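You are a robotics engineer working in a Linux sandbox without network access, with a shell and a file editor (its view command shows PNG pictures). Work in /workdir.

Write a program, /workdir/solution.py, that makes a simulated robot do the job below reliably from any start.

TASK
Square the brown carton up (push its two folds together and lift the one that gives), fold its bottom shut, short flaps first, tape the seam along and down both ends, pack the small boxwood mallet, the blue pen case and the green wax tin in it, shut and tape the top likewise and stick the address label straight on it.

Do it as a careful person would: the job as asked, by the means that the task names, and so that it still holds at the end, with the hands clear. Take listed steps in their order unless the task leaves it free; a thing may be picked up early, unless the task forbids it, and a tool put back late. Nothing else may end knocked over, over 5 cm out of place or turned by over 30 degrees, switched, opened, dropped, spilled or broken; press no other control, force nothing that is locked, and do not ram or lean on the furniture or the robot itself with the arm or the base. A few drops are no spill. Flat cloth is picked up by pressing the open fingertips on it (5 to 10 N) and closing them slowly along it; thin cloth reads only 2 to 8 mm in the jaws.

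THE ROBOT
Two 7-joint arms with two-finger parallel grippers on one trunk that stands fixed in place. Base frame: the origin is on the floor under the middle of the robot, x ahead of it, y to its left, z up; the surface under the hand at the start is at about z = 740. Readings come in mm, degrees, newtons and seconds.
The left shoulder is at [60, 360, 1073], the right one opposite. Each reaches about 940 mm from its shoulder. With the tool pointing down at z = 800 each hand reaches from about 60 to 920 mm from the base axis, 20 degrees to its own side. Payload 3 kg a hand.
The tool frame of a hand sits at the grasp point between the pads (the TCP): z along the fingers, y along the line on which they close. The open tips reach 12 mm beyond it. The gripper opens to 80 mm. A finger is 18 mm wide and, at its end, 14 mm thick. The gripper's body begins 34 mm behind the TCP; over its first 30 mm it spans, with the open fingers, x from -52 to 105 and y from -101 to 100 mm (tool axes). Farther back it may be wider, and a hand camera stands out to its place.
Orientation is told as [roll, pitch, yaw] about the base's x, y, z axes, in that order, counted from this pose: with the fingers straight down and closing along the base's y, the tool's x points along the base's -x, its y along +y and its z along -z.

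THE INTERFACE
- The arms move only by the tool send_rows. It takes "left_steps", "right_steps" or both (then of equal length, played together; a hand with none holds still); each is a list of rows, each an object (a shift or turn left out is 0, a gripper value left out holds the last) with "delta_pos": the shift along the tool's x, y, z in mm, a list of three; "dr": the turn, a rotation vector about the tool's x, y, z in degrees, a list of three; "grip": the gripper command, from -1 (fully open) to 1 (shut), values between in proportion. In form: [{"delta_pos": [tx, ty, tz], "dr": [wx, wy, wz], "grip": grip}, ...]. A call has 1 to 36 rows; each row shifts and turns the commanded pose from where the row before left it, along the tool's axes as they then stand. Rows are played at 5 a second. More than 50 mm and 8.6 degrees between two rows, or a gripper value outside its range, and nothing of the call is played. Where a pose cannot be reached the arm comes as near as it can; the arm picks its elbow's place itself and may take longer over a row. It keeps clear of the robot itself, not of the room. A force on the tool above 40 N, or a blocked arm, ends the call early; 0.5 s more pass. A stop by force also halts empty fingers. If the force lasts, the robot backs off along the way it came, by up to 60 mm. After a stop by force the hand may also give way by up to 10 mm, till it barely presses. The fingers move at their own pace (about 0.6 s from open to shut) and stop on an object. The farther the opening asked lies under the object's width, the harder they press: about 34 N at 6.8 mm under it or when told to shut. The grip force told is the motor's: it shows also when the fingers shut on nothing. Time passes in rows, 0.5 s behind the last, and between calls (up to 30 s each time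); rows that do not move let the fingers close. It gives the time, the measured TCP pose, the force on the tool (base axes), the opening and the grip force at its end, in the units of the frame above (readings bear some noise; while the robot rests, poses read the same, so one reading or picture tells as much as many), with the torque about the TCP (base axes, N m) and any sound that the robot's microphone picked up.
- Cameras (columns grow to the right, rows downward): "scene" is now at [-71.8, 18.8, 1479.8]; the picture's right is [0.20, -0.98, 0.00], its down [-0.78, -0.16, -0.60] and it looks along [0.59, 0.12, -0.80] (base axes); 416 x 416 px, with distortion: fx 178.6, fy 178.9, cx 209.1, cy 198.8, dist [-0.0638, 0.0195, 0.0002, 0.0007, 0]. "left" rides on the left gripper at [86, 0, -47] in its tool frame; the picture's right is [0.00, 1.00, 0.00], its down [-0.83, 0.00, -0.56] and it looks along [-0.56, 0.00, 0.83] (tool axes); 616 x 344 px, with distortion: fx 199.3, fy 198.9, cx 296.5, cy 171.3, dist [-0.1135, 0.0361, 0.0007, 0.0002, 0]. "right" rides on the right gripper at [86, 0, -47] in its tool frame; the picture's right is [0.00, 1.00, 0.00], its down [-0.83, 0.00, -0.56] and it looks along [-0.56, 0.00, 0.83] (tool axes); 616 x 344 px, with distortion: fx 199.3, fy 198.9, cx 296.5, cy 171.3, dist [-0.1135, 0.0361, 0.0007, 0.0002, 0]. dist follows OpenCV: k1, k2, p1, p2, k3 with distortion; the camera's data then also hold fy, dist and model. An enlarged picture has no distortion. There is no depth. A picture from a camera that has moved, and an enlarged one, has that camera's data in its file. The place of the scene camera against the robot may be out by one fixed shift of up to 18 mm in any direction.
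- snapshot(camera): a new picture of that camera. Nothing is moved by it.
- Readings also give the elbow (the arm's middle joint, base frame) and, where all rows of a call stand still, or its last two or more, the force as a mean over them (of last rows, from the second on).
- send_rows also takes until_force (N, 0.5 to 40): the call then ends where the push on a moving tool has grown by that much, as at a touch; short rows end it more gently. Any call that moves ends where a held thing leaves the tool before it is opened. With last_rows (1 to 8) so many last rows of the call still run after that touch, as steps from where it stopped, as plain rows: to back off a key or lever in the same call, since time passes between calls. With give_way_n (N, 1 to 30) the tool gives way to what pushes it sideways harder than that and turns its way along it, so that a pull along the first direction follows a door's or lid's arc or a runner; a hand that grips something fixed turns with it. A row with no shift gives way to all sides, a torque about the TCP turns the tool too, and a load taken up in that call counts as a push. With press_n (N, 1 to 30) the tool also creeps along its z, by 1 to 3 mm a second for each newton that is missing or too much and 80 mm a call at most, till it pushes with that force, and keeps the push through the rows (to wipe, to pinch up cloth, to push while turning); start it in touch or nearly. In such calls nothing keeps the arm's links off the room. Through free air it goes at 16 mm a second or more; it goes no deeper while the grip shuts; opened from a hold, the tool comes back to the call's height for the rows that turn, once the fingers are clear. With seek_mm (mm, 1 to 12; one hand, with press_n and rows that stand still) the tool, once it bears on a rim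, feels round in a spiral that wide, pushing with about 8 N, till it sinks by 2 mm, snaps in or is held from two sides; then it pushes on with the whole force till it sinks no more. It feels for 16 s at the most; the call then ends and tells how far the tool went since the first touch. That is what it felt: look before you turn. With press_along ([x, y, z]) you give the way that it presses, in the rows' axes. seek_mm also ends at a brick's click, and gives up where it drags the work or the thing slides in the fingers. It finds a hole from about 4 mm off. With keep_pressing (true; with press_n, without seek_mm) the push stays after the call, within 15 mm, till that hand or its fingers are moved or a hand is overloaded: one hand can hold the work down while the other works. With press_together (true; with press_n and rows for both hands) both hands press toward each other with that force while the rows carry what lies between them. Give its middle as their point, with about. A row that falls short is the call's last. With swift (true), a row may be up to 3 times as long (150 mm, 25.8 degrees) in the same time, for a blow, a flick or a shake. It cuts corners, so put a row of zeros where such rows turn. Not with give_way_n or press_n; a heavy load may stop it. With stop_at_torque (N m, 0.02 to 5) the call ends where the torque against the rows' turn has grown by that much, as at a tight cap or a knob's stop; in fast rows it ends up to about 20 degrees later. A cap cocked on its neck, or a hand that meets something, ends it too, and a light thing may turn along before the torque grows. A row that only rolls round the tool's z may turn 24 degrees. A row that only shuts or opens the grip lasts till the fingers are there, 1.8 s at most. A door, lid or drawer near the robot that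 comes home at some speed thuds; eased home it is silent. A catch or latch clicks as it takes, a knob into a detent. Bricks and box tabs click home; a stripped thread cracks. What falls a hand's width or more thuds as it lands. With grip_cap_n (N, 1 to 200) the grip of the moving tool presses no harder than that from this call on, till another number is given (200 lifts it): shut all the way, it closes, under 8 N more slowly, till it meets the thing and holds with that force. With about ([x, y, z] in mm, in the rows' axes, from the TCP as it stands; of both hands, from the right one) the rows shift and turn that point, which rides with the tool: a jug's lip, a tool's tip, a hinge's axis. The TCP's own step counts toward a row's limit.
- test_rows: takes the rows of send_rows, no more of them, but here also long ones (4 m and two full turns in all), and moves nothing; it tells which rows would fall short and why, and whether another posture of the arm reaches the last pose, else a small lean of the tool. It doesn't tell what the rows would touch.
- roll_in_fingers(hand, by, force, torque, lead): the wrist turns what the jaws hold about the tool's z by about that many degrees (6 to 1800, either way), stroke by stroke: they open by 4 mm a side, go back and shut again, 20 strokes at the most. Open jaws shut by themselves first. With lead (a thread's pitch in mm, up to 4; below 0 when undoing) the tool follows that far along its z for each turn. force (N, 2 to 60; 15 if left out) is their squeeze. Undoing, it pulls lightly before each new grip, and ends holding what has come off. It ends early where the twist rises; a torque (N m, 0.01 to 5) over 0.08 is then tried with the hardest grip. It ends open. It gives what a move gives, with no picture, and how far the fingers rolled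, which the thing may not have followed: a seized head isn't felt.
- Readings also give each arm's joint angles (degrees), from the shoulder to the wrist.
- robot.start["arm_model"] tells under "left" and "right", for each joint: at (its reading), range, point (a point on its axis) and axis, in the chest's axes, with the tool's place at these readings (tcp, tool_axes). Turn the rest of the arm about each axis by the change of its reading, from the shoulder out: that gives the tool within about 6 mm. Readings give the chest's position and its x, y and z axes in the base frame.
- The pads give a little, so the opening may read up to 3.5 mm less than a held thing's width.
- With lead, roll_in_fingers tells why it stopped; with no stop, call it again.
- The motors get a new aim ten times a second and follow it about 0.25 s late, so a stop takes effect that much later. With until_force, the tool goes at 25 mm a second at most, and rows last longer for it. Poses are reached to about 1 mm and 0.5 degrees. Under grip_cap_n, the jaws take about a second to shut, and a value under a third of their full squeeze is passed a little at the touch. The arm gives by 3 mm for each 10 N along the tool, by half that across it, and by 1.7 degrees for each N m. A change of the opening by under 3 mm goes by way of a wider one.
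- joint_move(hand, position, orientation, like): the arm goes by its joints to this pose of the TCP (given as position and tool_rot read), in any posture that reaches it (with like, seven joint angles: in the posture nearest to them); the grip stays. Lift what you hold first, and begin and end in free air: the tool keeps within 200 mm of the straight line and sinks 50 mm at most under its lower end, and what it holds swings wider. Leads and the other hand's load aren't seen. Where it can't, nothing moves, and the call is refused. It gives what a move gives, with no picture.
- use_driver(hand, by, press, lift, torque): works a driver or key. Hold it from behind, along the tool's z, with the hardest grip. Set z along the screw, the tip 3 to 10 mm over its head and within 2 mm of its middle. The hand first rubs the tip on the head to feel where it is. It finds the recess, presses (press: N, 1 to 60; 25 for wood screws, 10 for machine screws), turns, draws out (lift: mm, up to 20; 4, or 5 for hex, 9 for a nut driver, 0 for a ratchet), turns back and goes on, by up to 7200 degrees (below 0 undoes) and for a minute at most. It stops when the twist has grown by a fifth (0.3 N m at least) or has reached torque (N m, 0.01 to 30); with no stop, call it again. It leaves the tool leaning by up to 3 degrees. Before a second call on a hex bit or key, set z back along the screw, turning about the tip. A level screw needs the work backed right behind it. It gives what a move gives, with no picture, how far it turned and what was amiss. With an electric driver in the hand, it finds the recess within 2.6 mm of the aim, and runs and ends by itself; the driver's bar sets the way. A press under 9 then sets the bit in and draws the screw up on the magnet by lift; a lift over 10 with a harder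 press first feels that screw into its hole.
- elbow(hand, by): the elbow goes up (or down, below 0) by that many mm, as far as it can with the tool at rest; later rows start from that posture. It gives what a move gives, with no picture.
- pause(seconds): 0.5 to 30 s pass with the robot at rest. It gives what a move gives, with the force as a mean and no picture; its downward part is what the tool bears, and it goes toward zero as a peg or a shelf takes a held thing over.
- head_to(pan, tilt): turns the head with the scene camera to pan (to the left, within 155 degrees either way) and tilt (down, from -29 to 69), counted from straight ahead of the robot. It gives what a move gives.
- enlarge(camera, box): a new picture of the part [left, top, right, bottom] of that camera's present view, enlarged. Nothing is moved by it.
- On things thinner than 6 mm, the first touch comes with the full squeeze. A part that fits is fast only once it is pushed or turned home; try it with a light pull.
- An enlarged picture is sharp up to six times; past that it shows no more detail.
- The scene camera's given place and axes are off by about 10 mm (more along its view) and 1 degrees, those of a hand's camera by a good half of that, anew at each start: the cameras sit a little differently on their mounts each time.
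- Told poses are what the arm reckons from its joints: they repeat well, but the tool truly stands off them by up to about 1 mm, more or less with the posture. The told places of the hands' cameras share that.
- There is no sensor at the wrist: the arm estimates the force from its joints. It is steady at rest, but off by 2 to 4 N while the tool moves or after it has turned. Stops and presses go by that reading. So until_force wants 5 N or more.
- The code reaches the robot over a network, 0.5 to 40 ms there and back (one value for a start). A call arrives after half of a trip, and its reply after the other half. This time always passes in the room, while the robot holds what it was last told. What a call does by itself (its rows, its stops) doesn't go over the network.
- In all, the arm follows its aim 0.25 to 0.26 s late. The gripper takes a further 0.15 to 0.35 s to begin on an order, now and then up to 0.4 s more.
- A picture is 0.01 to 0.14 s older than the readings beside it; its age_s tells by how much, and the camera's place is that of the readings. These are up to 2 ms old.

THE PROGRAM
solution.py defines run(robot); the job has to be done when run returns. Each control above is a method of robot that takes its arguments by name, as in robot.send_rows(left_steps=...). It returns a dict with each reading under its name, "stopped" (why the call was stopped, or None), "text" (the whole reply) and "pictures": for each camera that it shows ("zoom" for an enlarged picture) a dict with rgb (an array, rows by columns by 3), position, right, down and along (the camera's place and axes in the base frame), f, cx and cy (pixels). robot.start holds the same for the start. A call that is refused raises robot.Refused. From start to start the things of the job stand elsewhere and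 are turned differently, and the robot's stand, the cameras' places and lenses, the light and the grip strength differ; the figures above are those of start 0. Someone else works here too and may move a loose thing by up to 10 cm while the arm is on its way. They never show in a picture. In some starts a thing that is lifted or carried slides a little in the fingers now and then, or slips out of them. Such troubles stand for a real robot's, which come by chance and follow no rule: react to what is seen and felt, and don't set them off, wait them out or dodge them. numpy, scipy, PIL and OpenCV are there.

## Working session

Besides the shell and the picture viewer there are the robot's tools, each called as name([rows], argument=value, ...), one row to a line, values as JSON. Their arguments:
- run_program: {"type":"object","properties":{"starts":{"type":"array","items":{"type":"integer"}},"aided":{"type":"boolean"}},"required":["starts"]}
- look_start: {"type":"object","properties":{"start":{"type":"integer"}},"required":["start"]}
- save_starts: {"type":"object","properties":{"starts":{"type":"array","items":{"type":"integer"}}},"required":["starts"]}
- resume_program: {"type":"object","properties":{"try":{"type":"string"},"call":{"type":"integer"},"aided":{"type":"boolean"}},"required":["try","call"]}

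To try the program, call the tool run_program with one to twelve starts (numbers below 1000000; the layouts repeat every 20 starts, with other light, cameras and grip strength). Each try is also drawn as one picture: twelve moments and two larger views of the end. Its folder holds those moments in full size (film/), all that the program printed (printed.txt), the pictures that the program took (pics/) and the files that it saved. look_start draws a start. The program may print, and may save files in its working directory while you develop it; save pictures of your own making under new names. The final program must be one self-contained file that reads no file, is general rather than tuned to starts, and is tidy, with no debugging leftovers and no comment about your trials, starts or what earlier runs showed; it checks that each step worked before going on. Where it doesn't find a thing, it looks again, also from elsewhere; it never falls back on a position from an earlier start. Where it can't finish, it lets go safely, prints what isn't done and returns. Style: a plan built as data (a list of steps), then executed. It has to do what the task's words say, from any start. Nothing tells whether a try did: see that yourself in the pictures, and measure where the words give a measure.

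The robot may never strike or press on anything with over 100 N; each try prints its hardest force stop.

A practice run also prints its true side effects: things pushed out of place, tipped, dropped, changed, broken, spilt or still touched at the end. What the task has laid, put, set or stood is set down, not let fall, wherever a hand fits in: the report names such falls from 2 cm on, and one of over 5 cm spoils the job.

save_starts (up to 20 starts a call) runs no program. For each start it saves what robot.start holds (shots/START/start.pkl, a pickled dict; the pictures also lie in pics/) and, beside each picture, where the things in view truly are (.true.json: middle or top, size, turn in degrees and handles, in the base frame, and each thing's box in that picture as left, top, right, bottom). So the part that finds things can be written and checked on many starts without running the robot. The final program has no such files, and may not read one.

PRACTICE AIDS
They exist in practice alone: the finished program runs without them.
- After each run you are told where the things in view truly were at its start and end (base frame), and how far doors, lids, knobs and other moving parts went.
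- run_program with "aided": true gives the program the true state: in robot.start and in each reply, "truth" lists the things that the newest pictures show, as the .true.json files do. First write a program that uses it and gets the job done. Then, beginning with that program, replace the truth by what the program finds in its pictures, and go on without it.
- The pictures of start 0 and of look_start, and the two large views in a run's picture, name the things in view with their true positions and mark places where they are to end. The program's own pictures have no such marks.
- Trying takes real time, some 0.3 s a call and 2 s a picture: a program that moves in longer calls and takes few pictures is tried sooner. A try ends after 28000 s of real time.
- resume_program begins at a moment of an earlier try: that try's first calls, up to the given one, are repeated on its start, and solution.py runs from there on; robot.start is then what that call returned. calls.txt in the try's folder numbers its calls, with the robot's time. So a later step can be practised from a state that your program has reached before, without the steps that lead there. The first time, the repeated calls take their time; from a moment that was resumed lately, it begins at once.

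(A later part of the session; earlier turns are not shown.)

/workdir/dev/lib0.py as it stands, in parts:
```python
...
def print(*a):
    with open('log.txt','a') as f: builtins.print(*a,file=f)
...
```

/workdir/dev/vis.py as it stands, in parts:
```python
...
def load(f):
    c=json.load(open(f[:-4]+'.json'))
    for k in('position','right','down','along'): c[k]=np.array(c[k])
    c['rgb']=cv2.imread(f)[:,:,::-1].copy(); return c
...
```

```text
truly, at the end (base frame, mm): brown carton middle [479.0, 105.0, 792.0], turned 8.0 degrees; small boxwood mallet middle [478.0, 27.0, 772.0], turned -107.0 degrees; brown carton inside top [491.0, 19.0, 748.0], turned 8.0 degrees; blue pen case middle [511.0, 72.0, 815.0], turned 70.0 degrees; green wax tin middle [499.0, -19.0, 756.0], turned 53.0 degrees; address label middle [682.0, 224.0, 815.0], turned -101.0 degrees; brown carton front top flap middle [474.0, 137.0, 871.0], turned to -49.5 degrees (shut 90.0, open 0.0); brown carton back top flap middle [508.0, -100.0, 871.0], turned to -49.7 degrees (shut 90.0, open 0.0); blue tape gun middle [507.0, -330.0, 769.0], turned 17.0 degrees; brown carton left top flap middle [398.0, 6.0, 872.0], turned to 41.0 degrees (shut 90.0, open 0.0); brown carton right top flap middle [591.0, 33.0, 877.0], turned to 28.8 degrees (shut 90.0, open 0.0); brown carton back wall middle [503.0, -67.0, 792.0], turned to 90.1 degrees (shut 90.0, open 0.0)
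truly, parts that move: brown carton back top flap turns from 90 (shut) to 0 (open) degrees: 0 at the start, -51.3 to 7.3 on the way, -49.7 at the end; brown carton front top flap turns from 90 (shut) to 0 (open) degrees: 0 at the start, -54.3 to 7.3 on the way, -49.5 at the end; brown carton left top flap turns from 90 (shut) to 0 (open) degrees: 0 at the start, 0 to 73.8 on the way, 41 at the end; brown carton back wall turns from 90 (shut) to 0 (open) degrees: 178 at the start, 45 to 178 on the way, 90.1 at the end; brown carton left wall turns from 90 (shut) to 0 (open) degrees: 2 at the start, 2 to 135 on the way, 89.9 at the end; brown carton back bottom flap turns from 90 (shut) to 0 (open) degrees: 0 at the start, -50.1 to 90.3 on the way, 90 at the end; brown carton front bottom flap turns from 90 (shut) to 0 (open) degrees: 0 at the start, -49.6 to 90.3 on the way, 90 at the end; brown carton left bottom flap turns from 90 (shut) to 0 (open) degrees: 0 at the start, 0 to 106.8 on the way, 89.7 at the end
Trouble in 'tape the bottom': stopped in row 8 (right hand): the held thing left the tool; the commanded pose is now the measured one
Trouble in 'fold the short top flaps': stopped in row 19 (left hand): the force on the tool passed its limit at 44 N (the readings are from after the stop); the commanded pose is now the measured one
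Trouble in 'fold the short top flaps': stopped in row 19 (left hand): the force on the tool passed its limit at 42 N (the readings are from after the stop); the commanded pose is now the measured one
Trouble in 'fold the short top flaps': stopped in row 19 (left hand): the force on the tool passed its limit at 45 N (the readings are from after the stop); the commanded pose is now the measured one
Trouble in 'fold the short top flaps': stopped in row 19 (left hand): the force on the tool passed its limit at 41 N (the readings are from after the stop); the commanded pose is now the measured one
Trouble in 'fold the short top flaps': stopped in row 20 (left hand): the force on the tool passed its limit at 44 N (the readings are from after the stop); the commanded pose is now the measured one
Trouble in 'fold the short top flaps': stopped in row 20 (left hand): the force on the tool passed its limit at 44 N (the readings are from after the stop); the commanded pose is now the measured one
Not done: fold the short top flaps; fold the long top flaps; tape the top; stick the label on

start 23: the program ran to its end; ended at 815 s after 412 calls; force stops 0; side effects: none; picture: runs/086_start23/film.png
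truly, at the start (base frame, mm): brown carton middle [399.0, 3.0, 742.0], turned -65.0 degrees; small boxwood mallet middle [374.0, 316.0, 765.0], turned 25.0 degrees; brown carton inside top [359.0, -15.0, 828.0], turned -65.0 degrees; blue pen case middle [525.0, 265.0, 752.0], turned 113.0 degrees; green wax tin middle [652.0, 94.0, 752.0], turned -110.0 degrees; address label middle [645.0, 288.0, 815.0], turned -107.0 degrees; label feeder middle [670.0, 280.0, 777.0], turned -107.0 degrees; brown carton back top flap middle [555.0, -112.0, 752.0], turned to 0.0 degrees (shut 90.0, open 0.0); leaflet middle [865.0, -251.0, 873.0], turned -88.0 degrees; brown carton back wall middle [470.0, -151.0, 752.0], turned to 178.0 degrees (shut 90.0, open 0.0); brown carton left top flap middle [466.0, 73.0, 749.0], turned to 0.0 degrees (shut 90.0, open 0.0); brown carton front top flap middle [484.0, 42.0, 742.0], turned to 0.0 degrees (shut 90.0, open 0.0); blue tape gun middle [554.0, -400.0, 769.0], turned 20.0 degrees; brown carton back bottom flap middle [384.0, -190.0, 752.0], turned to 0.0 degrees (shut 90.0, open 0.0); brown carton left wall middle [385.0, 35.0, 749.0], turned to 2.0 degrees (shut 90.0, open 0.0)
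truly, at the end (base frame, mm): brown carton middle [540.0, 50.0, 876.0], turned 179.0 degrees; small boxwood mallet middle [374.0, 316.0, 765.0], turned 25.0 degrees; brown carton inside top [539.0, -37.0, 921.0], turned 179.0 degrees; blue pen case middle [428.0, 435.0, 752.0], turned 152.0 degrees; green wax tin middle [552.0, 394.0, 752.0], turned -110.0 degrees; address label middle [645.0, 288.0, 815.0], turned -107.0 degrees; brown carton back bottom flap middle [538.0, -90.0, 955.0], turned to 50.4 degrees (shut 90.0, open 0.0); brown carton back wall middle [538.0, -124.0, 876.0], turned to 90.1 degrees (shut 90.0, open 0.0); brown carton right bottom flap middle [460.0, -36.0, 925.0], turned to 87.3 degrees (shut 90.0, open 0.0); blue tape gun middle [564.0, -396.0, 769.0], turned 20.0 degrees; brown carton front bottom flap middle [539.0, 17.0, 955.0], turned to 50.5 degrees (shut 90.0, open 0.0); brown carton right wall middle [417.0, -36.0, 876.0], turned to 89.9 degrees (shut 90.0, open 0.0); brown carton left bottom flap middle [618.0, -38.0, 925.0], turned to 87.3 degrees (shut 90.0, open 0.0); brown carton back top flap middle [538.0, -122.0, 783.0], turned to 1.5 degrees (shut 90.0, open 0.0); label feeder middle [670.0, 280.0, 777.0], turned -107.0 degrees
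truly, parts that move: brown carton back top flap turns from 90 (shut) to 0 (open) degrees: 0 at the start, -0.5 to 3.8 on the way, 1.5 at the end; brown carton back wall turns from 90 (shut) to 0 (open) degrees: 178 at the start, 45 to 178 on the way, 90.1 at the end; brown carton left top flap turns from 90 (shut) to 0 (open) degrees: 0 at the start, 0 to 0 on the way, 0 at the end; brown carton front top flap turns from 90 (shut) to 0 (open) degrees: 0 at the start, -0.4 to 1.5 on the way, 0.7 at the end; brown carton back bottom flap turns from 90 (shut) to 0 (open) degrees: 0 at the start, -49.5 to 90.3 on the way, 50.4 at the end; brown carton left wall turns from 90 (shut) to 0 (open) degrees: 2 at the start, 2 to 135 on the way, 89.9 at the end; brown carton front bottom flap turns from 90 (shut) to 0 (open) degrees: 0 at the start, -49.5 to 90.3 on the way, 50.5 at the end; brown carton left bottom flap turns from 90 (shut) to 0 (open) degrees: 0 at the start, 0 to 107.5 on the way, 87.3 at the end
Trouble in 'tape the bottom': stopped in row 7 (right hand): the held thing left the tool; the commanded pose is now the measured one
Trouble in 'tape the bottom': the gun has slid in the fingers
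Trouble in 'tape the bottom': the tape does not catch on the carton
Trouble in 'tape the bottom': the tape does not catch on the carton
Trouble in 'tape the bottom': the tape does not catch on the carton
Trouble in 'tape the bottom': the tape does not catch on the carton
Not done: tape the bottom; turn the carton upright; spread the long top flaps; pack the pen case; pack the tin; pack the mallet; fold the short top flaps; fold the long top flaps; tape the top; stick the label on

start 24: the program ran to its end; ended at 945 s after 480 calls; force stops 0; side effects: none; picture: runs/086_start24/film.png
truly, at the start (base frame, mm): brown carton middle [624.0, -40.0, 742.0], turned -84.0 degrees; small boxwood mallet middle [491.0, 283.0, 765.0], turned -1.0 degrees; brown carton inside top [580.0, -44.0, 828.0], turned -84.0 degrees; blue pen case middle [682.0, 275.0, 752.0], turned -80.0 degrees; green wax tin middle [583.0, 259.0, 752.0], turned 130.0 degrees; address label middle [775.0, 293.0, 815.0], turned -102.0 degrees; brown carton front bottom flap middle [531.0, -50.0, 742.0], turned to 0.0 degrees (shut 90.0, open 0.0); brown carton back bottom flap middle [549.0, -219.0, 752.0], turned to 0.0 degrees (shut 90.0, open 0.0); brown carton left bottom flap middle [531.0, -14.0, 749.0], turned to 0.0 degrees (shut 90.0, open 0.0); brown carton back wall middle [642.0, -209.0, 752.0], turned to 178.0 degrees (shut 90.0, open 0.0); brown carton left wall middle [620.0, -5.0, 749.0], turned to 2.0 degrees (shut 90.0, open 0.0); brown carton front top flap middle [717.0, -30.0, 742.0], turned to 0.0 degrees (shut 90.0, open 0.0); brown carton left top flap middle [710.0, 5.0, 749.0], turned to 0.0 degrees (shut 90.0, open 0.0); brown carton back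 top flap middle [735.0, -199.0, 752.0], turned to 0.0 degrees (shut 90.0, open 0.0); blue tape gun middle [696.0, -427.0, 769.0], turned 12.0 degrees; label feeder middle [801.0, 287.0, 777.0], turned -102.0 degrees
truly, at the end (base frame, mm): brown carton middle [568.0, 85.0, 792.0], turned 0.0 degrees; address label middle [569.0, 42.0, 845.0], turned -91.0 degrees; brown carton back top flap middle [567.0, -46.0, 843.0], turned to 89.9 degrees (shut 90.0, open 0.0); brown carton front top flap middle [567.0, 41.0, 843.0], turned to 90.2 degrees (shut 90.0, open 0.0); brown carton back wall middle [567.0, -89.0, 792.0], turned to 90.1 degrees (shut 90.0, open 0.0)
truly, parts that move: brown carton front bottom flap turns from 90 (shut) to 0 (open) degrees: 0 at the start, -48.9 to 90.3 on the way, 90 at the end; brown carton back bottom flap turns from 90 (shut) to 0 (open) degrees: 0 at the start, -50.2 to 90.3 on the way, 90 at the end; brown carton left bottom flap turns from 90 (shut) to 0 (open) degrees: 0 at the start, 0 to 108 on the way, 89.7 at the end; brown carton back wall turns from 90 (shut) to 0 (open) degrees: 178 at the start, 45 to 178 on the way, 90.1 at the end; brown carton left wall turns from 90 (shut) to 0 (open) degrees: 2 at the start, 2 to 135 on the way, 89.9 at the end; brown carton front top flap turns from 90 (shut) to 0 (open) degrees: 0 at the start, -55.5 to 90.3 on the way, 90.2 at the end; brown carton left top flap turns from 90 (shut) to 0 (open) degrees: 0 at the start, 0 to 107.4 on the way, 89.9 at the end; brown carton back top flap turns from 90 (shut) to 0 (open) degrees: 0 at the start, -50.3 to 90.3 on the way, 89.9 at the end

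start 26: the program ran to its end; ended at 1346 s after 713 calls; force stops 1, the hardest at 42 N; side effects: order label is still touched; picture: runs/086_start26/film.png
truly, at the start (base frame, mm): brown carton middle [533.0, -31.0, 742.0], turned -25.0 degrees; small boxwood mallet middle [385.0, 246.0, 765.0], turned 5.0 degrees; brown carton inside top [514.0, -72.0, 828.0], turned -25.0 degrees; blue pen case middle [628.0, 242.0, 752.0], turned -80.0 degrees; green wax tin middle [520.0, 198.0, 752.0], turned -81.0 degrees; address label middle [738.0, 172.0, 815.0], turned -108.0 degrees; brown carton back bottom flap middle [647.0, -188.0, 752.0], turned to 0.0 degrees (shut 90.0, open 0.0); brown carton front bottom flap middle [493.0, -116.0, 742.0], turned to 0.0 degrees (shut 90.0, open 0.0); brown carton left bottom flap middle [463.0, -98.0, 749.0], turned to 0.0 degrees (shut 90.0, open 0.0); brown carton back wall middle [687.0, -103.0, 752.0], turned to 178.0 degrees (shut 90.0, open 0.0); brown carton left wall middle [501.0, -16.0, 749.0], turned to 2.0 degrees (shut 90.0, open 0.0); label feeder middle [763.0, 164.0, 777.0], turned -108.0 degrees; brown carton back top flap middle [727.0, -18.0, 752.0], turned to 0.0 degrees (shut 90.0, open 0.0); brown carton front top flap middle [573.0, 54.0, 742.0], turned to 0.0 degrees (shut 90.0, open 0.0); brown carton left top flap middle [539.0, 65.0, 749.0], turned to 0.0 degrees (shut 90.0, open 0.0); blue tape gun middle [611.0, -395.0, 769.0], turned 7.0 degrees
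truly, at the end (base frame, mm): brown carton middle [529.0, 85.0, 792.0], turned 7.0 degrees; address label middle [464.0, 314.0, 1064.0], turned 11.0 degrees; blue tape gun middle [611.0, -394.0, 769.0], turned 8.0 degrees; brown carton front top flap middle [534.0, 42.0, 843.0], turned to 90.2 degrees (shut 90.0, open 0.0); brown carton back top flap middle [545.0, -45.0, 843.0], turned to 89.9 degrees (shut 90.0, open 0.0); brown carton back wall middle [551.0, -88.0, 792.0], turned to 90.1 degrees (shut 90.0, open 0.0); brown carton left top flap middle [462.0, -11.0, 839.0], turned to 89.9 degrees (shut 90.0, open 0.0)
truly, parts that move: brown carton back bottom flap turns from 90 (shut) to 0 (open) degrees: 0 at the start, -50 to 90.3 on the way, 90 at the end; brown carton front bottom flap turns from 90 (shut) to 0 (open) degrees: 0 at the start, -49.9 to 90.3 on the way, 90 at the end; brown carton left bottom flap turns from 90 (shut) to 0 (open) degrees: 0 at the start, 0 to 107.6 on the way, 89.7 at the end; brown carton back wall turns from 90 (shut) to 0 (open) degrees: 178 at the start, 45 to 178 on the way, 90.1 at the end; brown carton left wall turns from 90 (shut) to 0 (open) degrees: 2 at the start, 2 to 135 on the way, 89.9 at the end; brown carton back top flap turns from 90 (shut) to 0 (open) degrees: 0 at the start, -49.7 to 90.3 on the way, 89.9 at the end; brown carton front top flap turns from 90 (shut) to 0 (open) degrees: 0 at the start, -55.2 to 90.3 on the way, 90.2 at the end; brown carton left top flap turns from 90 (shut) to 0 (open) degrees: 0 at the start, 0 to 109 on the way, 89.9 at the end
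Trouble in 'make room': stopped in row 7 (left hand): the held thing left the tool; the commanded pose is now the measured one
Trouble in 'make room': stopped in row 7 (left hand): the held thing left the tool; the commanded pose is now the measured one
Trouble in 'square the carton up': the carton does not stay square
Trouble in 'square the carton up': stopped in row 28 (right hand): the force on the tool passed its limit at 42 N (the readings are from after the stop); the commanded pose is now the measured one
Trouble in 'tape the bottom': the gun has slid in the fingers
Looking again, as stopped (left hand): the held thing left the tool; the commanded pose is now the measured one
Trouble in 'pack the pen case': the left fingers hold 0 mm instead of 40
Trouble in 'stick the label on': it is no longer where it was seen
Trouble in 'stick the label on': the label does not lie straight on the carton

start 30: the program ran to its end; ended at 1100 s after 586 calls; force stops 0; side effects: none; picture: runs/086_start30/film.png
truly, at the start (base frame, mm): small boxwood mallet middle [481.0, 267.0, 765.0], turned 6.0 degrees; brown carton inside top [564.0, 3.0, 828.0], turned -108.0 degrees; blue pen case middle [679.0, 175.0, 752.0], turned -178.0 degrees; green wax tin middle [629.0, 290.0, 752.0], turned 8.0 degrees; address label middle [831.0, 202.0, 815.0], turned -117.0 degrees; brown carton back wall middle [554.0, -172.0, 752.0], turned to 178.0 degrees (shut 90.0, open 0.0); brown carton back top flap middle [643.0, -201.0, 752.0], turned to 0.0 degrees (shut 90.0, open 0.0); brown carton back bottom flap middle [465.0, -143.0, 752.0], turned to 0.0 degrees (shut 90.0, open 0.0); brown carton front top flap middle [696.0, -40.0, 742.0], turned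 to 0.0 degrees (shut 90.0, open 0.0); brown carton left wall middle [618.0, 23.0, 749.0], turned to 2.0 degrees (shut 90.0, open 0.0); brown carton left top flap middle [703.0, -5.0, 749.0], turned to 0.0 degrees (shut 90.0, open 0.0); brown carton front bottom flap middle [518.0, 19.0, 742.0], turned to 0.0 degrees (shut 90.0, open 0.0); brown carton left bottom flap middle [532.0, 51.0, 749.0], turned to 0.0 degrees (shut 90.0, open 0.0); blue tape gun middle [660.0, -397.0, 769.0], turned 22.0 degrees
truly, at the end (base frame, mm): brown carton middle [571.0, 86.0, 792.0], turned 0.0 degrees; address label middle [571.0, 43.0, 845.0], turned -91.0 degrees; blue tape gun middle [653.0, -403.0, 769.0], turned 23.0 degrees; brown carton back top flap middle [571.0, -45.0, 843.0], turned to 89.7 degrees (shut 90.0, open 0.0); brown carton front top flap middle [571.0, 43.0, 843.0], turned to 90.2 degrees (shut 90.0, open 0.0); brown carton back wall middle [571.0, -88.0, 792.0], turned to 90.1 degrees (shut 90.0, open 0.0)
truly, parts that move: brown carton back wall turns from 90 (shut) to 0 (open) degrees: 178 at the start, 45 to 178 on the way, 90.1 at the end; brown carton back top flap turns from 90 (shut) to 0 (open) degrees: 0 at the start, -49.6 to 90.3 on the way, 89.7 at the end; brown carton back bottom flap turns from 90 (shut) to 0 (open) degrees: 0 at the start, -49.5 to 90.3 on the way, 90 at the end; brown carton front top flap turns from 90 (shut) to 0 (open) degrees: 0 at the start, -54.4 to 90.3 on the way, 90.2 at the end; brown carton left wall turns from 90 (shut) to 0 (open) degrees: 2 at the start, 2 to 135 on the way, 89.9 at the end; brown carton left top flap turns from 90 (shut) to 0 (open) degrees: 0 at the start, 0 to 106.3 on the way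, 89.9 at the end; brown carton front bottom flap turns from 90 (shut) to 0 (open) degrees: 0 at the start, -49.1 to 90.3 on the way, 90 at the end; brown carton left bottom flap turns from 90 (shut) to 0 (open) degrees: 0 at the start, 0 to 107 on the way, 89.7 at the end
Trouble in 'pack the tin': stopped in row 9 (left hand): the held thing left the tool; the commanded pose is now the measured one
Trouble in 'pack the tin': stopped in row 9 (left hand): the held thing left the tool; the commanded pose is now the measured one
Trouble in 'stick the label on': row 1 steps farther than a row can; nothing moved

start 32: the program ran to its end; ended at 995 s after 497 calls; force stops 0; side effects: none; picture: runs/086_start32/film.png
truly, at the start (base frame, mm): small boxwood mallet middle [377.0, 236.0, 765.0], turned -4.0 degrees; brown carton inside top [569.0, 72.0, 828.0], turned -119.0 degrees; blue pen case middle [574.0, 365.0, 752.0], turned -95.0 degrees; green wax tin middle [485.0, 268.0, 752.0], turned -110.0 degrees; address label middle [683.0, 290.0, 815.0], turned -112.0 degrees; brown carton left wall middle [625.0, 81.0, 749.0], turned to 2.0 degrees (shut 90.0, open 0.0); brown carton front top flap middle [691.0, 6.0, 742.0], turned to 0.0 degrees (shut 90.0, open 0.0); brown carton left top flap middle [704.0, 38.0, 749.0], turned to 0.0 degrees (shut 90.0, open 0.0); brown carton back wall middle [527.0, -99.0, 752.0], turned to 178.0 degrees (shut 90.0, open 0.0); brown carton back top flap middle [609.0, -143.0, 752.0], turned to 0.0 degrees (shut 90.0, open 0.0); brown carton front bottom flap middle [526.0, 96.0, 742.0], turned to 0.0 degrees (shut 90.0, open 0.0); brown carton left bottom flap middle [546.0, 124.0, 749.0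], turned to 0.0 degrees (shut 90.0, open 0.0); brown carton back bottom flap middle [445.0, -54.0, 752.0], turned to 0.0 degrees (shut 90.0, open 0.0); brown carton right bottom flap middle [431.0, -86.0, 745.0], turned to -0.0 degrees (shut 90.0, open 0.0); label feeder middle [707.0, 280.0, 777.0], turned -112.0 degrees; blue tape gun middle [509.0, -364.0, 769.0], turned 5.0 degrees
truly, at the end (base frame, mm): brown carton middle [551.0, 94.0, 792.0], turned 0.0 degrees; address label middle [553.0, 49.0, 845.0], turned -90.0 degrees; blue tape gun middle [513.0, -365.0, 769.0], turned 5.0 degrees; brown carton front top flap middle [551.0, 51.0, 843.0], turned to 90.2 degrees (shut 90.0, open 0.0); brown carton back top flap middle [550.0, -36.0, 843.0], turned to 89.9 degrees (shut 90.0, open 0.0); brown carton back wall middle [550.0, -80.0, 792.0], turned to 90.1 degrees (shut 90.0, open 0.0); brown carton left top flap middle [472.0, 8.0, 839.0], turned to 89.9 degrees (shut 90.0, open 0.0)
truly, parts that move: brown carton left wall turns from 90 (shut) to 0 (open) degrees: 2 at the start, 2 to 135 on the way, 89.9 at the end; brown carton front top flap turns from 90 (shut) to 0 (open) degrees: 0 at the start, -55.3 to 90.3 on the way, 90.2 at the end; brown carton left top flap turns from 90 (shut) to 0 (open) degrees: 0 at the start, 0 to 107.1 on the way, 89.9 at the end; brown carton back wall turns from 90 (shut) to 0 (open) degrees: 178 at the start, 45 to 178 on the way, 90.1 at the end; brown carton back top flap turns from 90 (shut) to 0 (open) degrees: 0 at the start, -49.2 to 90.3 on the way, 89.9 at the end; brown carton front bottom flap turns from 90 (shut) to 0 (open) degrees: 0 at the start, -50.1 to 90.3 on the way, 90 at the end; brown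 carton left bottom flap turns from 90 (shut) to 0 (open) degrees: 0 at the start, 0 to 105.1 on the way, 89.7 at the end; brown carton back bottom flap turns from 90 (shut) to 0 (open) degrees: 0 at the start, -49.3 to 90.3 on the way, 90 at the end

start 35: the program ran to its end; ended at 1130 s after 602 calls; force stops 0; side effects: none; picture: runs/086_start35/film.png
truly, at the start (base frame, mm): small boxwood mallet middle [315.0, 295.0, 765.0], turned -3.0 degrees; brown carton inside top [411.0, 58.0, 828.0], turned -98.0 degrees; blue pen case middle [496.0, 272.0, 752.0], turned -108.0 degrees; green wax tin middle [397.0, 250.0, 752.0], turned -85.0 degrees; address label middle [590.0, 332.0, 815.0], turned -86.0 degrees; label feeder middle [616.0, 334.0, 777.0], turned -86.0 degrees; brown carton left top flap middle [549.0, 73.0, 749.0], turned to 0.0 degrees (shut 90.0, open 0.0); brown carton front top flap middle [548.0, 38.0, 742.0], turned to 0.0 degrees (shut 90.0, open 0.0); brown carton left bottom flap middle [371.0, 99.0, 749.0], turned to 0.0 degrees (shut 90.0, open 0.0); brown carton left wall middle [460.0, 86.0, 749.0], turned to 2.0 degrees (shut 90.0, open 0.0); brown carton back top flap middle [523.0, -130.0, 752.0], turned to 0.0 degrees (shut 90.0, open 0.0); brown carton front bottom flap middle [362.0, 65.0, 742.0], turned to 0.0 degrees (shut 90.0, open 0.0); leaflet middle [736.0, -277.0, 873.0], turned -90.0 degrees; brown carton back wall middle [430.0, -117.0, 752.0], turned to 178.0 degrees (shut 90.0, open 0.0)
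truly, at the end (base frame, mm): brown carton middle [497.0, 143.0, 792.0], turned -1.0 degrees; address label middle [499.0, 98.0, 845.0], turned -91.0 degrees; blue tape gun middle [436.0, -393.0, 769.0], turned -10.0 degrees; brown carton front top flap middle [497.0, 100.0, 843.0], turned to 90.2 degrees (shut 90.0, open 0.0); label feeder middle [616.0, 334.0, 777.0], turned -86.0 degrees; brown carton left top flap middle [418.0, 57.0, 839.0], turned to 89.9 degrees (shut 90.0, open 0.0); leaflet middle [736.0, -277.0, 873.0], turned -90.0 degrees; brown carton right top flap middle [575.0, 56.0, 839.0], turned to 89.9 degrees (shut 90.0, open 0.0); brown carton left wall middle [375.0, 57.0, 792.0], turned to 89.9 degrees (shut 90.0, open 0.0); brown carton back top flap middle [496.0, 13.0, 843.0], turned to 89.7 degrees (shut 90.0, open 0.0)
truly, parts that move: brown carton left top flap turns from 90 (shut) to 0 (open) degrees: 0 at the start, 0 to 106.5 on the way, 89.9 at the end; brown carton front top flap turns from 90 (shut) to 0 (open) degrees: 0 at the start, -56.8 to 90.3 on the way, 90.2 at the end; brown carton left bottom flap turns from 90 (shut) to 0 (open) degrees: 0 at the start, 0 to 107.7 on the way, 89.7 at the end; brown carton left wall turns from 90 (shut) to 0 (open) degrees: 2 at the start, 2 to 135 on the way, 89.9 at the end; brown carton back top flap turns from 90 (shut) to 0 (open) degrees: 0 at the start, -50.4 to 90.3 on the way, 89.7 at the end; brown carton front bottom flap turns from 90 (shut) to 0 (open) degrees: 0 at the start, -50.7 to 90.3 on the way, 90 at the end; brown carton back wall turns from 90 (shut) to 0 (open) degrees: 178 at the start, 45 to 178 on the way, 90.1 at the end; brown carton back bottom flap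 turns from 90 (shut) to 0 (open) degrees: 0 at the start, -49.6 to 90.3 on the way, 90 at the end
Trouble in 'tape the top': stopped in row 3 (right hand): the held thing left the tool; the commanded pose is now the measured one

start 37: the program ran to its end; ended at 1007 s after 537 calls; force stops 0; side effects: none; picture: runs/086_start37/film.png
truly, at the start (base frame, mm): brown carton middle [373.0, -42.0, 742.0], turned -76.0 degrees; small boxwood mallet middle [275.0, 289.0, 765.0], turned -2.0 degrees; brown carton inside top [330.0, -53.0, 828.0], turned -76.0 degrees; blue pen case middle [525.0, 211.0, 752.0], turned -97.0 degrees; green wax tin middle [372.0, 253.0, 752.0], turned 128.0 degrees; address label middle [624.0, 163.0, 815.0], turned -113.0 degrees; brown carton back top flap middle [505.0, -185.0, 752.0], turned to 0.0 degrees (shut 90.0, open 0.0); leaflet middle [780.0, -257.0, 873.0], turned -94.0 degrees; brown carton front top flap middle [464.0, -20.0, 742.0], turned to 0.0 degrees (shut 90.0, open 0.0); brown carton back wall middle [414.0, -207.0, 752.0], turned to 178.0 degrees (shut 90.0, open 0.0); brown carton left top flap middle [452.0, 13.0, 749.0], turned to 0.0 degrees (shut 90.0, open 0.0); label feeder middle [648.0, 153.0, 777.0], turned -113.0 degrees; brown carton left wall middle [365.0, -8.0, 749.0], turned to 2.0 degrees (shut 90.0, open 0.0); blue tape gun middle [477.0, -395.0, 769.0], turned 19.0 degrees; brown carton back bottom flap middle [323.0, -230.0, 752.0], turned to 0.0 degrees (shut 90.0, open 0.0)
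truly, at the end (base frame, mm): brown carton middle [504.0, 73.0, 792.0], turned 6.0 degrees; address label middle [507.0, 30.0, 845.0], turned -84.0 degrees; blue tape gun middle [467.0, -398.0, 769.0], turned 22.0 degrees; brown carton back top flap middle [519.0, -56.0, 843.0], turned to 89.7 degrees (shut 90.0, open 0.0); brown carton back wall middle [524.0, -99.0, 792.0], turned to 90.0 degrees (shut 90.0, open 0.0); brown carton left top flap middle [436.0, -22.0, 839.0], turned to 89.8 degrees (shut 90.0, open 0.0); brown carton front top flap middle [509.0, 31.0, 843.0], turned to 90.1 degrees (shut 90.0, open 0.0)
truly, parts that move: brown carton back top flap turns from 90 (shut) to 0 (open) degrees: 0 at the start, -50 to 90.3 on the way, 89.7 at the end; brown carton front top flap turns from 90 (shut) to 0 (open) degrees: 0 at the start, -56.4 to 90.3 on the way, 90.1 at the end; brown carton back wall turns from 90 (shut) to 0 (open) degrees: 178 at the start, 45 to 178 on the way, 90 at the end; brown carton left top flap turns from 90 (shut) to 0 (open) degrees: 0 at the start, 0 to 107.8 on the way, 89.8 at the end; brown carton left wall turns from 90 (shut) to 0 (open) degrees: 2 at the start, 2 to 135 on the way, 90 at the end; brown carton back bottom flap turns from 90 (shut) to 0 (open) degrees: 0 at the start, -50 to 90.3 on the way, 90 at the end; brown carton front bottom flap turns from 90 (shut) to 0 (open) degrees: 0 at the start, -49.9 to 90.2 on the way, 90 at the end; brown carton left bottom flap turns from 90 (shut) to 0 (open) degrees: 0 at the start, 0 to 107.9 on the way, 89.7 at the end

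start 39: the program ran to its end; ended at 959 s after 474 calls; force stops 0; side effects: none; picture: runs/086_start39/film.png
truly, at the start (base frame, mm): brown carton middle [520.0, 6.0, 742.0], turned -72.0 degrees; small boxwood mallet middle [388.0, 268.0, 765.0], turned 6.0 degrees; brown carton inside top [478.0, -8.0, 828.0], turned -72.0 degrees; blue pen case middle [602.0, 282.0, 752.0], turned -88.0 degrees; green wax tin middle [509.0, 263.0, 752.0], turned 42.0 degrees; address label middle [696.0, 108.0, 815.0], turned -89.0 degrees; brown carton back wall middle [574.0, -155.0, 752.0], turned to 178.0 degrees (shut 90.0, open 0.0); brown carton back bottom flap middle [484.0, -184.0, 752.0], turned to 0.0 degrees (shut 90.0, open 0.0); brown carton back top flap middle [663.0, -125.0, 752.0], turned to 0.0 degrees (shut 90.0, open 0.0); brown carton left wall middle [509.0, 40.0, 749.0], turned to 2.0 degrees (shut 90.0, open 0.0); brown carton front bottom flap middle [431.0, -23.0, 742.0], turned to 0.0 degrees (shut 90.0, open 0.0); brown carton left bottom flap middle [424.0, 12.0, 749.0], turned to 0.0 degrees (shut 90.0, open 0.0); brown carton front top flap middle [609.0, 36.0, 742.0], turned to 0.0 degrees (shut 90.0, open 0.0); brown carton left top flap middle [595.0, 68.0, 749.0], turned to 0.0 degrees (shut 90.0, open 0.0); label feeder middle [722.0, 109.0, 777.0], turned -89.0 degrees; leaflet middle [857.0, -204.0, 873.0], turned -93.0 degrees
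truly, at the end (base frame, mm): brown carton middle [561.0, 15.0, 792.0], turned 7.0 degrees; address label middle [567.0, -29.0, 845.0], turned -84.0 degrees; blue tape gun middle [555.0, -413.0, 769.0], turned 12.0 degrees; brown carton back top flap middle [576.0, -115.0, 843.0], turned to 89.9 degrees (shut 90.0, open 0.0); brown carton left top flap middle [493.0, -81.0, 839.0], turned to 89.9 degrees (shut 90.0, open 0.0); brown carton back wall middle [581.0, -158.0, 792.0], turned to 90.0 degrees (shut 90.0, open 0.0); brown carton left wall middle [450.0, -86.0, 792.0], turned to 90.0 degrees (shut 90.0, open 0.0); brown carton front top flap middle [566.0, -28.0, 843.0], turned to 90.2 degrees (shut 90.0, open 0.0)
truly, parts that move: brown carton back wall turns from 90 (shut) to 0 (open) degrees: 178 at the start, 45 to 178 on the way, 90 at the end; brown carton back bottom flap turns from 90 (shut) to 0 (open) degrees: 0 at the start, -50.6 to 90.3 on the way, 90 at the end; brown carton back top flap turns from 90 (shut) to 0 (open) degrees: 0 at the start, -50 to 90.3 on the way, 89.9 at the end; brown carton left wall turns from 90 (shut) to 0 (open) degrees: 2 at the start, 2 to 135 on the way, 90 at the end; brown carton front bottom flap turns from 90 (shut) to 0 (open) degrees: 0 at the start, -49.9 to 90.3 on the way, 90 at the end; brown carton left bottom flap turns from 90 (shut) to 0 (open) degrees: 0 at the start, 0 to 104.5 on the way, 89.7 at the end; brown carton front top flap turns from 90 (shut) to 0 (open) degrees: 0 at the start, -54.7 to 90.3 on the way, 90.2 at the end; brown carton left top flap turns from 90 (shut) to 0 (open) degrees: 0 at the start, 0 to 106.6 on the way, 89.9 at the end
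```

```bash
cd /workdir; f() { sed 's/ [a-z][a-z]:-\?[0-9]*//g' runs/$1/log.txt | grep -v " hover \| swing \| feel\|states" ; }; f 086_start27 | awk '/== pack the pen/{f=1} /== fold the short top/{f=0} f' | cut -c1-170
```

```text
== pack the pen case
  seen box (497,21,8) 0.96 moved [0.1,0.0,0.0] err [0.1,0.5,0.3]
  seen pen case (565,340,-82) 1.00 moved [0.1,-0.1,-0.0] err [-1.1,-0.1,-0.3]
330 come_to t604 l[563,360,810] F[0,-3,1] g66 
  confirm navy [3.2,-7.1,0.1] 0.99
332 take t606 l[566,339,760] F[1,-3,-1] g66 
333 grasp t608 l[566,339,760] F[0,-4,0] g39 IN[60,-1,34] 
334 take t610 l[562,361,811] F[0,-4,-2] g39 
335 pack t612 l[553,374,972] F[0,-3,-2] g39 
  confirm taped card [0.9,-0.4,-0.6] 0.72
341 lay_in t622 l[510,31,869] F[4,1,4] g39 C[483,119,790]y8t75 
342 lay_in t625 l[510,31,819] F[1,1,2] g39 SLID[67,-1,3] C[484,113,792]y8t82 
343 lay_in t626 l[510,30,798] F[0,2,3] g39 SLID[66,0,-8] 
344 lay_in t628 l[510,30,779] F[1,-3,3] g39 SLID[64,0,-18] C[484,112,792]y8t84 
345 lay_in t629 l[510,31,778] F[2,0,0] g52 C[484,116,792]y9t90 
346 lay_in t630 l[510,31,808] F[0,-1,-2] g52 
347 lay_in t632 l[510,30,1008] F[0,0,-1] g52 
    carton[484,116,792]y9t90 mallet[342,365,765]y4t91 case[502,80,812]y99t54 tin[500,264,752]y66t0
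  inside pen case [2084,2167]
== pack the tin
  seen box (496,31,9) 0.97 moved [-0.7,10.5,0.2] err [-1.1,0.7,-0.5]
  seen tin (499,264,0) 1.00 moved [0.1,0.1,-0.1] err [-0.9,0.4,-65.7]
364 come_to t651 l[500,260,815] F[1,0,2] g80 
  confirm green [0.9,1.9,-0.1] 0.94
366 take t653 l[500,265,760] F[0,-1,2] g80 
367 grasp t654 l[499,265,760] F[0,0,1] g55 IN[-1,0,8] 
368 take t656 l[500,260,816] F[1,-1,-1] g55 
369 pack t658 l[503,246,989] F[0,-2,-2] g55 
  confirm taped card [0.7,-0.1,-0.2] 0.87
373 lay_in t663 l[512,19,882] F[2,0,0] g55 
374 lay_in t665 l[513,19,832] F[1,-1,0] g55 
375 lay_in t666 l[512,18,813] F[0,-1,-1] g55 
376 lay_in t668 l[513,19,796] F[1,2,-1] g55 C[483,121,792]y10t90 stopped in row 7 (left hand): the force on the tool changed by as much as was asked; the commanded pose n
377 lay_in t669 l[513,19,796] F[2,3,-1] g68 
378 lay_in t670 l[512,19,826] F[2,4,1] g68 
379 lay_in t672 l[512,20,1026] F[1,1,0] g68 
    carton[483,121,792]y10t90 mallet[342,365,765]y4t91 case[502,85,812]y100t54 tin[513,15,768]y60t33
  inside tin [1395,1664]
== pack the mallet
  seen box (498,37,10) 0.97 moved [1.7,5.7,1.9] err [0.1,1.1,0.4]
  seen mallet (342,366,94) 0.87 moved [0.1,0.0,-0.0] err [-0.1,0.9,-0.5]
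396 come_to t691 l[359,333,823] F[0,0,3] g70 
  confirm yellow [0.7,-1.0,-0.2] 0.80
398 take t693 l[343,332,770] F[2,1,4] g70 
399 grasp t694 l[343,332,770] F[1,-1,2] g51 IN[33,0,5] 
400 take t696 l[358,333,823] F[1,0,0] g51 
401 pack t699 l[408,337,992] F[1,1,-2] g51 
  confirm taped card [0.6,0.2,0.1] 0.70
405 lay_in t705 l[448,72,883] F[0,1,1] g51 
406 lay_in t706 l[449,73,833] F[2,3,3] g51 C[486,135,793]y6t90 
407 lay_in t708 l[448,73,814] F[1,2,1] g51 SLID[30,1,-10] C[483,130,793]y8t90 
408 lay_in t708 l[448,72,812] F[-1,1,3] g51 stopped in row 2 (left hand): the force on the tool changed by as much as was asked; the commanded pose now lies on the row's 
409 lay_in t710 l[448,73,812] F[0,2,1] g64 
410 lay_in t711 l[449,73,842] F[-1,-1,1] g64 C[483,130,792]y8t90 
411 lay_in t712 l[448,71,1043] F[1,0,1] g64 
    carton[483,130,792]y8t90 mallet[485,61,775]y-110t89 case[523,100,816]y58t62 tin[506,16,756]y53t0
  inside mallet [6615,6570]
```

```bash
cd /workdir; f() { sed 's/ [a-z][a-z]:-\?[0-9]*//g' runs/$1/log.txt | grep -v " hover \| swing \| feel\|states" ; }; f 086_start23 | awk '/gun has slid/{f=1} /does not catch/{n++} n>0{f=0} f' | cut -c1-150
```

```text
FAIL tape the bottom Failed('the gun has slid in the fingers') ['tape:1869', 'tape_seam:1021']
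240 let_go t520 l[473,-38,998] F[0,0,1] g80 r[523,-426,974] F[2,1,-1] g50 
241 let_go t522 l[462,-38,1046] F[0,0,-2] g80 r[524,-427,1023] F[1,0,-2] g50 
  roll [568,-363,795] 0.0763
  stray (556,-399,20) 0.98 False (616,-355,-160) 0.51 False (494,-432,-178) 0.19 False (426,-427,9) 0.11 False (387,-460,-160) 0.54 True (568,-431,20)
  seen box (545,-40,-2) 0.80 moved [-0.4,0.1,-0.2] err [1.1,-0.4,0.3]
  tape [[0.43, 0.54, 0.35, 0.44, 0.45], [-0.01, 0.09, -0.12, -0.02, -0.0]]
  seen gun (556,-399,20) 0.97 moved [-0.0,0.1,0.0] err [-1.3,0.3,-0.0]
  confirm taped card [0.0,0.9,0.5] 0.52
253 press_flaps t540 l[473,-39,943] F[0,1,14] g61 C[547,46,876]y178t90 
255 take_gun t542 lF[-1,2,16] r[521,-429,828] F[2,0,0] g52 
  confirm blue [-0.3,-1.9,-0.1] 0.58
257 take_gun t546 lF[0,2,15] r[521,-429,773] F[1,1,0] g26 
258 take_gun t547 lF[0,2,15] r[536,-424,773] F[0,0,0] g26 
259 take_gun t550 lF[0,2,15] r[541,-422,772] F[-1,0,0] g22 IN[-28,17,3] 
260 grasp t550 lF[0,2,15] r[541,-422,772] F[0,0,0] g22 
262 tape_seam t552 lF[0,2,16] r[541,-422,792] F[0,1,-4] g22 
263 tape_seam t560 lF[1,1,15] r[700,-160,1066] F[2,0,-4] g22 
264 tape_seam t562 lF[0,2,15] r[699,-47,1048] F[2,1,-5] g22 
  handle [5,3,5]
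267 push_roller t564 lF[0,2,15] r[682,-47,1048] F[4,2,-4] g22 
268 push_roller t565 lF[0,2,15] r[680,-47,1048] F[6,2,-4] g22 
269 push_roller t566 lF[0,2,15] r[678,-47,1048] F[8,1,-3] g22 
270 push_roller t567 lF[0,2,16] r[678,-48,1048] F[7,-1,-5] g22 
271 push_roller t568 lF[-1,3,15] r[678,-48,1048] F[8,2,-4] g23 SLID[-27,20,5] C[546,46,876]y179t90 
272 push_roller t570 lF[-1,3,16] r[678,-48,1049] F[9,-1,-5] g24 
273 push_roller t571 lF[-1,2,16] r[679,-48,1048] F[10,0,-3] g25 
274 push_roller t572 lF[-2,3,16] r[679,-48,1048] F[10,0,-1] g26 SLID[-27,23,5] 
275 push_roller t574 lF[-2,3,16] r[680,-49,1049] F[9,0,-3] g27 C[545,46,876]y179t90 
276 push_roller t575 lF[-3,2,16] r[680,-49,1049] F[12,0,-3] g28 SLID[-28,27,5] 
277 run_tape t577 lF[-2,2,15] r[698,-46,1047] F[2,1,-4] g22 SLID[-38,18,6] 
278 tape_seam t579 l[472,-38,998] F[0,1,1] g60 r[700,-46,1172] F[2,1,-3] g22 C[546,47,876]y179t90 
279 tape_seam t585 r[534,-422,964] F[2,2,-4] g22 
280 set_gun_down t587 r[534,-423,798] F[1,0,-3] g22 
281 set_gun_down t589 r[534,-424,774] F[-1,0,-1] g22 
282 set_gun_down t590 r[534,-424,773] F[1,1,-1] g30 
283 set_gun_down t592 r[523,-427,973] F[-1,-1,-2] g30 
```

```bash
cd /workdir; f() { sed 's/ [a-z][a-z]:-\?[0-9]*//g' runs/$1/log.txt | grep -v " hover \| swing \| feel\|states\|let_go\|confirm\|take_gun" ; }; f 086_start23 | awk '/== tape the bottom/{f=1} /gun has slid/{f=0} f' | cut -c1-140; grep -c rip runs/086_start23/log.txt; python3 - <<'E'
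import pickle,cv2,numpy as np
f=open('/workdir/runs/086_start23/hand.pkl','rb'); V=[]
try:
    while 1: V.append(pickle.load(f))
except EOFError: pass
print([(v['n'],round(v['hands']['right'][2])) for v in V if v['cam']=='right'])
E
```

```text
== tape the bottom
  seen box (549,-40,-2) 0.79 moved [0.5,-0.1,0.0] err [-0.1,-0.5,-0.6]
  tape [[0.43, 0.54, 0.36, 0.44, 0.45], [-0.02, 0.09, -0.1, -0.02, 0.0]]
  seen gun (553,-399,20) 0.97 moved [0.0,0.0,0.0] err [-1.1,1.0,0.0]
195 press_flaps t444 l[478,-40,943] F[-2,1,17] g62 C[551,47,876]y178t90 
203 grasp t457 lF[0,2,16] r[540,-422,774] F[-1,-1,-1] g22 
205 tape_seam t458 lF[0,2,16] r[540,-422,794] F[-1,-2,-5] g22 
206 tape_seam t460 lF[1,0,8] r[540,-423,899] F[0,-1,1] g0 C[551,46,877]y178t90 stopped in row 7 (right hand): the held thing left the tool; 
FAIL tape the bottom Failed('stopped in row 7 (right hand): the held thing left the tool; the commanded pose is now the measured one') ['tap
  roll [563,-382,795] 0.0757
  stray (553,-413,19) 0.98 False (613,-368,-159) 0.51 False (435,-460,49) 0.08 False (461,-388,-116) 0.08 False (383,-471,-161) 0.54 True (5
  seen box (545,-40,-2) 0.79 moved [-3.9,0.0,0.0] err [0.0,-0.5,-0.5]
  tape [[0.43, 0.55, 0.34, 0.44, 0.44], [-0.02, 0.1, -0.12, -0.02, -0.01]]
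  seen gun (553,-413,19) 0.97 moved [0.2,-0.1,0.0] err [-1.2,0.4,-0.1]
220 press_flaps t482 l[474,-40,943] F[0,1,15] g62 C[547,45,876]y179t90 
227 grasp t493 lF[-1,1,15] r[537,-435,772] F[-3,-2,-1] g22 
229 tape_seam t494 lF[0,1,15] r[538,-436,793] F[-2,-2,0] g22 SLID[-31,17,24] 
230 tape_seam t502 lF[-1,2,16] r[699,-162,1068] F[0,-1,-3] g22 SLID[-30,17,26] 
231 tape_seam t504 lF[-1,2,16] r[698,-49,1050] F[0,1,-5] g22 
  handle [-45,-34,-38]
234 tape_seam t506 l[474,-38,998] F[1,1,-2] g61 r[699,-49,1174] F[0,1,-6] g22 C[547,47,876]y178t90 
235 tape_seam t512 r[532,-425,963] F[-1,-2,-4] g22 
236 set_gun_down t514 r[533,-425,798] F[-2,-2,-2] g22 
237 set_gun_down t515 r[533,-426,793] F[1,2,-4] g22 stopped in row 4 (right hand): the force on the tool changed by as much as was asked; th
238 set_gun_down t516 r[533,-426,793] F[1,1,0] g30 
239 set_gun_down t518 r[523,-427,973] F[0,1,0] g30 
0
[(199, 52), (204, 22), (223, 52), (228, 22), (232, 22), (233, 22), (256, 52), (261, 22), (265, 22), (266, 22), (300, 52), (305, 22), (309, 22), (310, 22), (344, 52), (349, 22), (353, 22), (354, 22)]
```

```bash
cd /workdir; grep -o "heard: [a-z ,]*" runs/086_start23/log.txt | sort | uniq -c; python3 - <<'E'
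import pickle,cv2,numpy as np,json
f=open('/workdir/runs/086_start23/hand.pkl','rb'); V=[]
try:
    while 1: V.append(pickle.load(f))
except EOFError: pass
D={v['n']:v['picture']['rgb'][...,::-1] for v in V if v['cam']=='right'}
cv2.imwrite('/workdir/view/a.png',np.vstack([np.hstack([D[199],D[256]]),np.hstack([D[266],D[354]])]))
R=[json.loads(l) for l in open('/workdir/runs/086_start23/replies.jsonl')]
for n in list(range(264,277))+list(range(311,315)): r=R[n-1]; print(n,r.get('right_wrist_torque'),r.get('right_wrist_force'),r.get('right_finger_gap'),r.get('right_finger_force'),r.get('right_tool_rot'),repr(r['tail'][-60:]))
E
for s in 25 27 37 35; do grep -m3 push_roller runs/086_start$s/log.txt | sed 's/ [a-z][a-z]:-\?[0-9]*//g'| cut -c1-120; done
```

```text
264 [-0.23, 0.26, 0.26] [2.4, 1.2, -4.8] 21.9 29.4 [89.4, 80.4, -2.1] ': [19.1, 47.2]'
265 None None None None None 'taken'
266 None None None None None 'taken'
267 [-0.17, -0.27, -0.09] [3.7, 1.7, -4.3] 21.9 30.0 [87.9, 79.8, -3.8] ': [19.1, 47.2]'
268 [-0.29, -0.52, 0.09] [6.4, 1.7, -4.2] 21.9 29.7 [87.6, 79.2, -4.0] ': [19.1, 47.2]'
269 [-0.37, -0.72, 0.09] [8.4, 1.4, -2.9] 21.9 29.5 [87.6, 78.8, -4.1] ': [19.1, 47.2]'
270 [-0.33, -0.76, -0.1] [7.1, -0.6, -4.7] 22.4 30.5 [85.4, 80.5, -6.1] ': [19.1, 47.2]'
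271 [-0.43, -0.84, -0.02] [8.2, 1.8, -3.6] 23.1 29.5 [83.4, 83.4, -8.2] ': [19.1, 47.2]'
272 [-0.44, -1.12, -0.13] [8.9, -0.9, -4.8] 24.0 30.0 [81.0, 86.2, -10.7] ': [19.1, 47.2]'
273 [-0.56, -1.23, 0.01] [10.0, -0.1, -2.6] 24.8 30.0 [63.1, 88.7, -28.7] ': [19.1, 47.2]'
274 [-0.83, -1.29, -0.05] [10.1, 0.3, -0.9] 25.8 29.8 [-68.5, 88.4, -160.2] ': [19.1, 47.2]'
275 [-0.61, -1.44, -0.16] [9.4, -0.1, -3.0] 26.9 29.7 [-82.0, 85.9, -173.9] ': [19.1, 47.2]'
276 [-0.61, -1.68, -0.03] [12.5, -0.3, -2.8] 28.2 30.3 [-83.5, 83.0, -175.3] ': [19.1, 47.2]'
311 [-0.32, -0.15, -0.26] [1.9, 1.8, -3.1] 21.9 30.1 [89.0, 79.7, -2.4] ': [19.1, 47.2]'
312 [-0.22, -0.48, -0.29] [3.6, 1.6, -4.2] 21.9 30.1 [89.4, 79.2, -2.0] ': [19.1, 47.2]'
313 [-0.16, -0.69, -0.23] [5.3, 1.6, -4.3] 21.9 29.7 [89.8, 78.7, -1.7] ': [19.1, 47.2]'
314 [-0.41, -0.89, -0.09] [6.7, 0.3, -3.8] 22.3 29.9 [87.3, 80.2, -4.0] ': [19.1, 47.2]'
186 push_roller t371 lF[-1,0,11] r[691,-14,1051] F[1,2,-3] g22 
187 push_roller t372 lF[-1,0,12] r[688,-16,1051] F[4,3,-3] g22 
188 push_roller t373 lF[-1,0,12] r[685,-16,1051] F[3,2,-2] g22 
229 push_roller t424 lF[2,3,16] r[627,34,1051] F[-1,-3,-7] g22 
230 push_roller t426 lF[1,2,16] r[624,33,1051] F[2,-3,-6] g22 C[479,106,876]y-173t90 
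231 push_roller t427 lF[0,2,17] r[621,33,1051] F[3,-2,-6] g22 heard: rip
175 push_roller t362 lF[0,3,12] r[649,-7,1052] F[4,-2,-4] g22 
176 push_roller t363 lF[-1,3,12] r[646,-7,1053] F[5,-2,-3] g22 C[502,69,877]y-173t90 heard: rip
194 push_roller t402 lF[0,0,10] r[276,-55,1060] F[-1,0,-2] g22 q[12,-30,14,173,108,86,-11] 
193 push_roller t385 lF[-5,0,16] r[638,43,1049] F[0,0,-1] g22 
194 push_roller t386 lF[-6,2,16] r[635,43,1050] F[2,0,-2] g22 
195 push_roller t388 lF[-6,2,16] r[632,42,1050] F[5,0,-2] g22 
```

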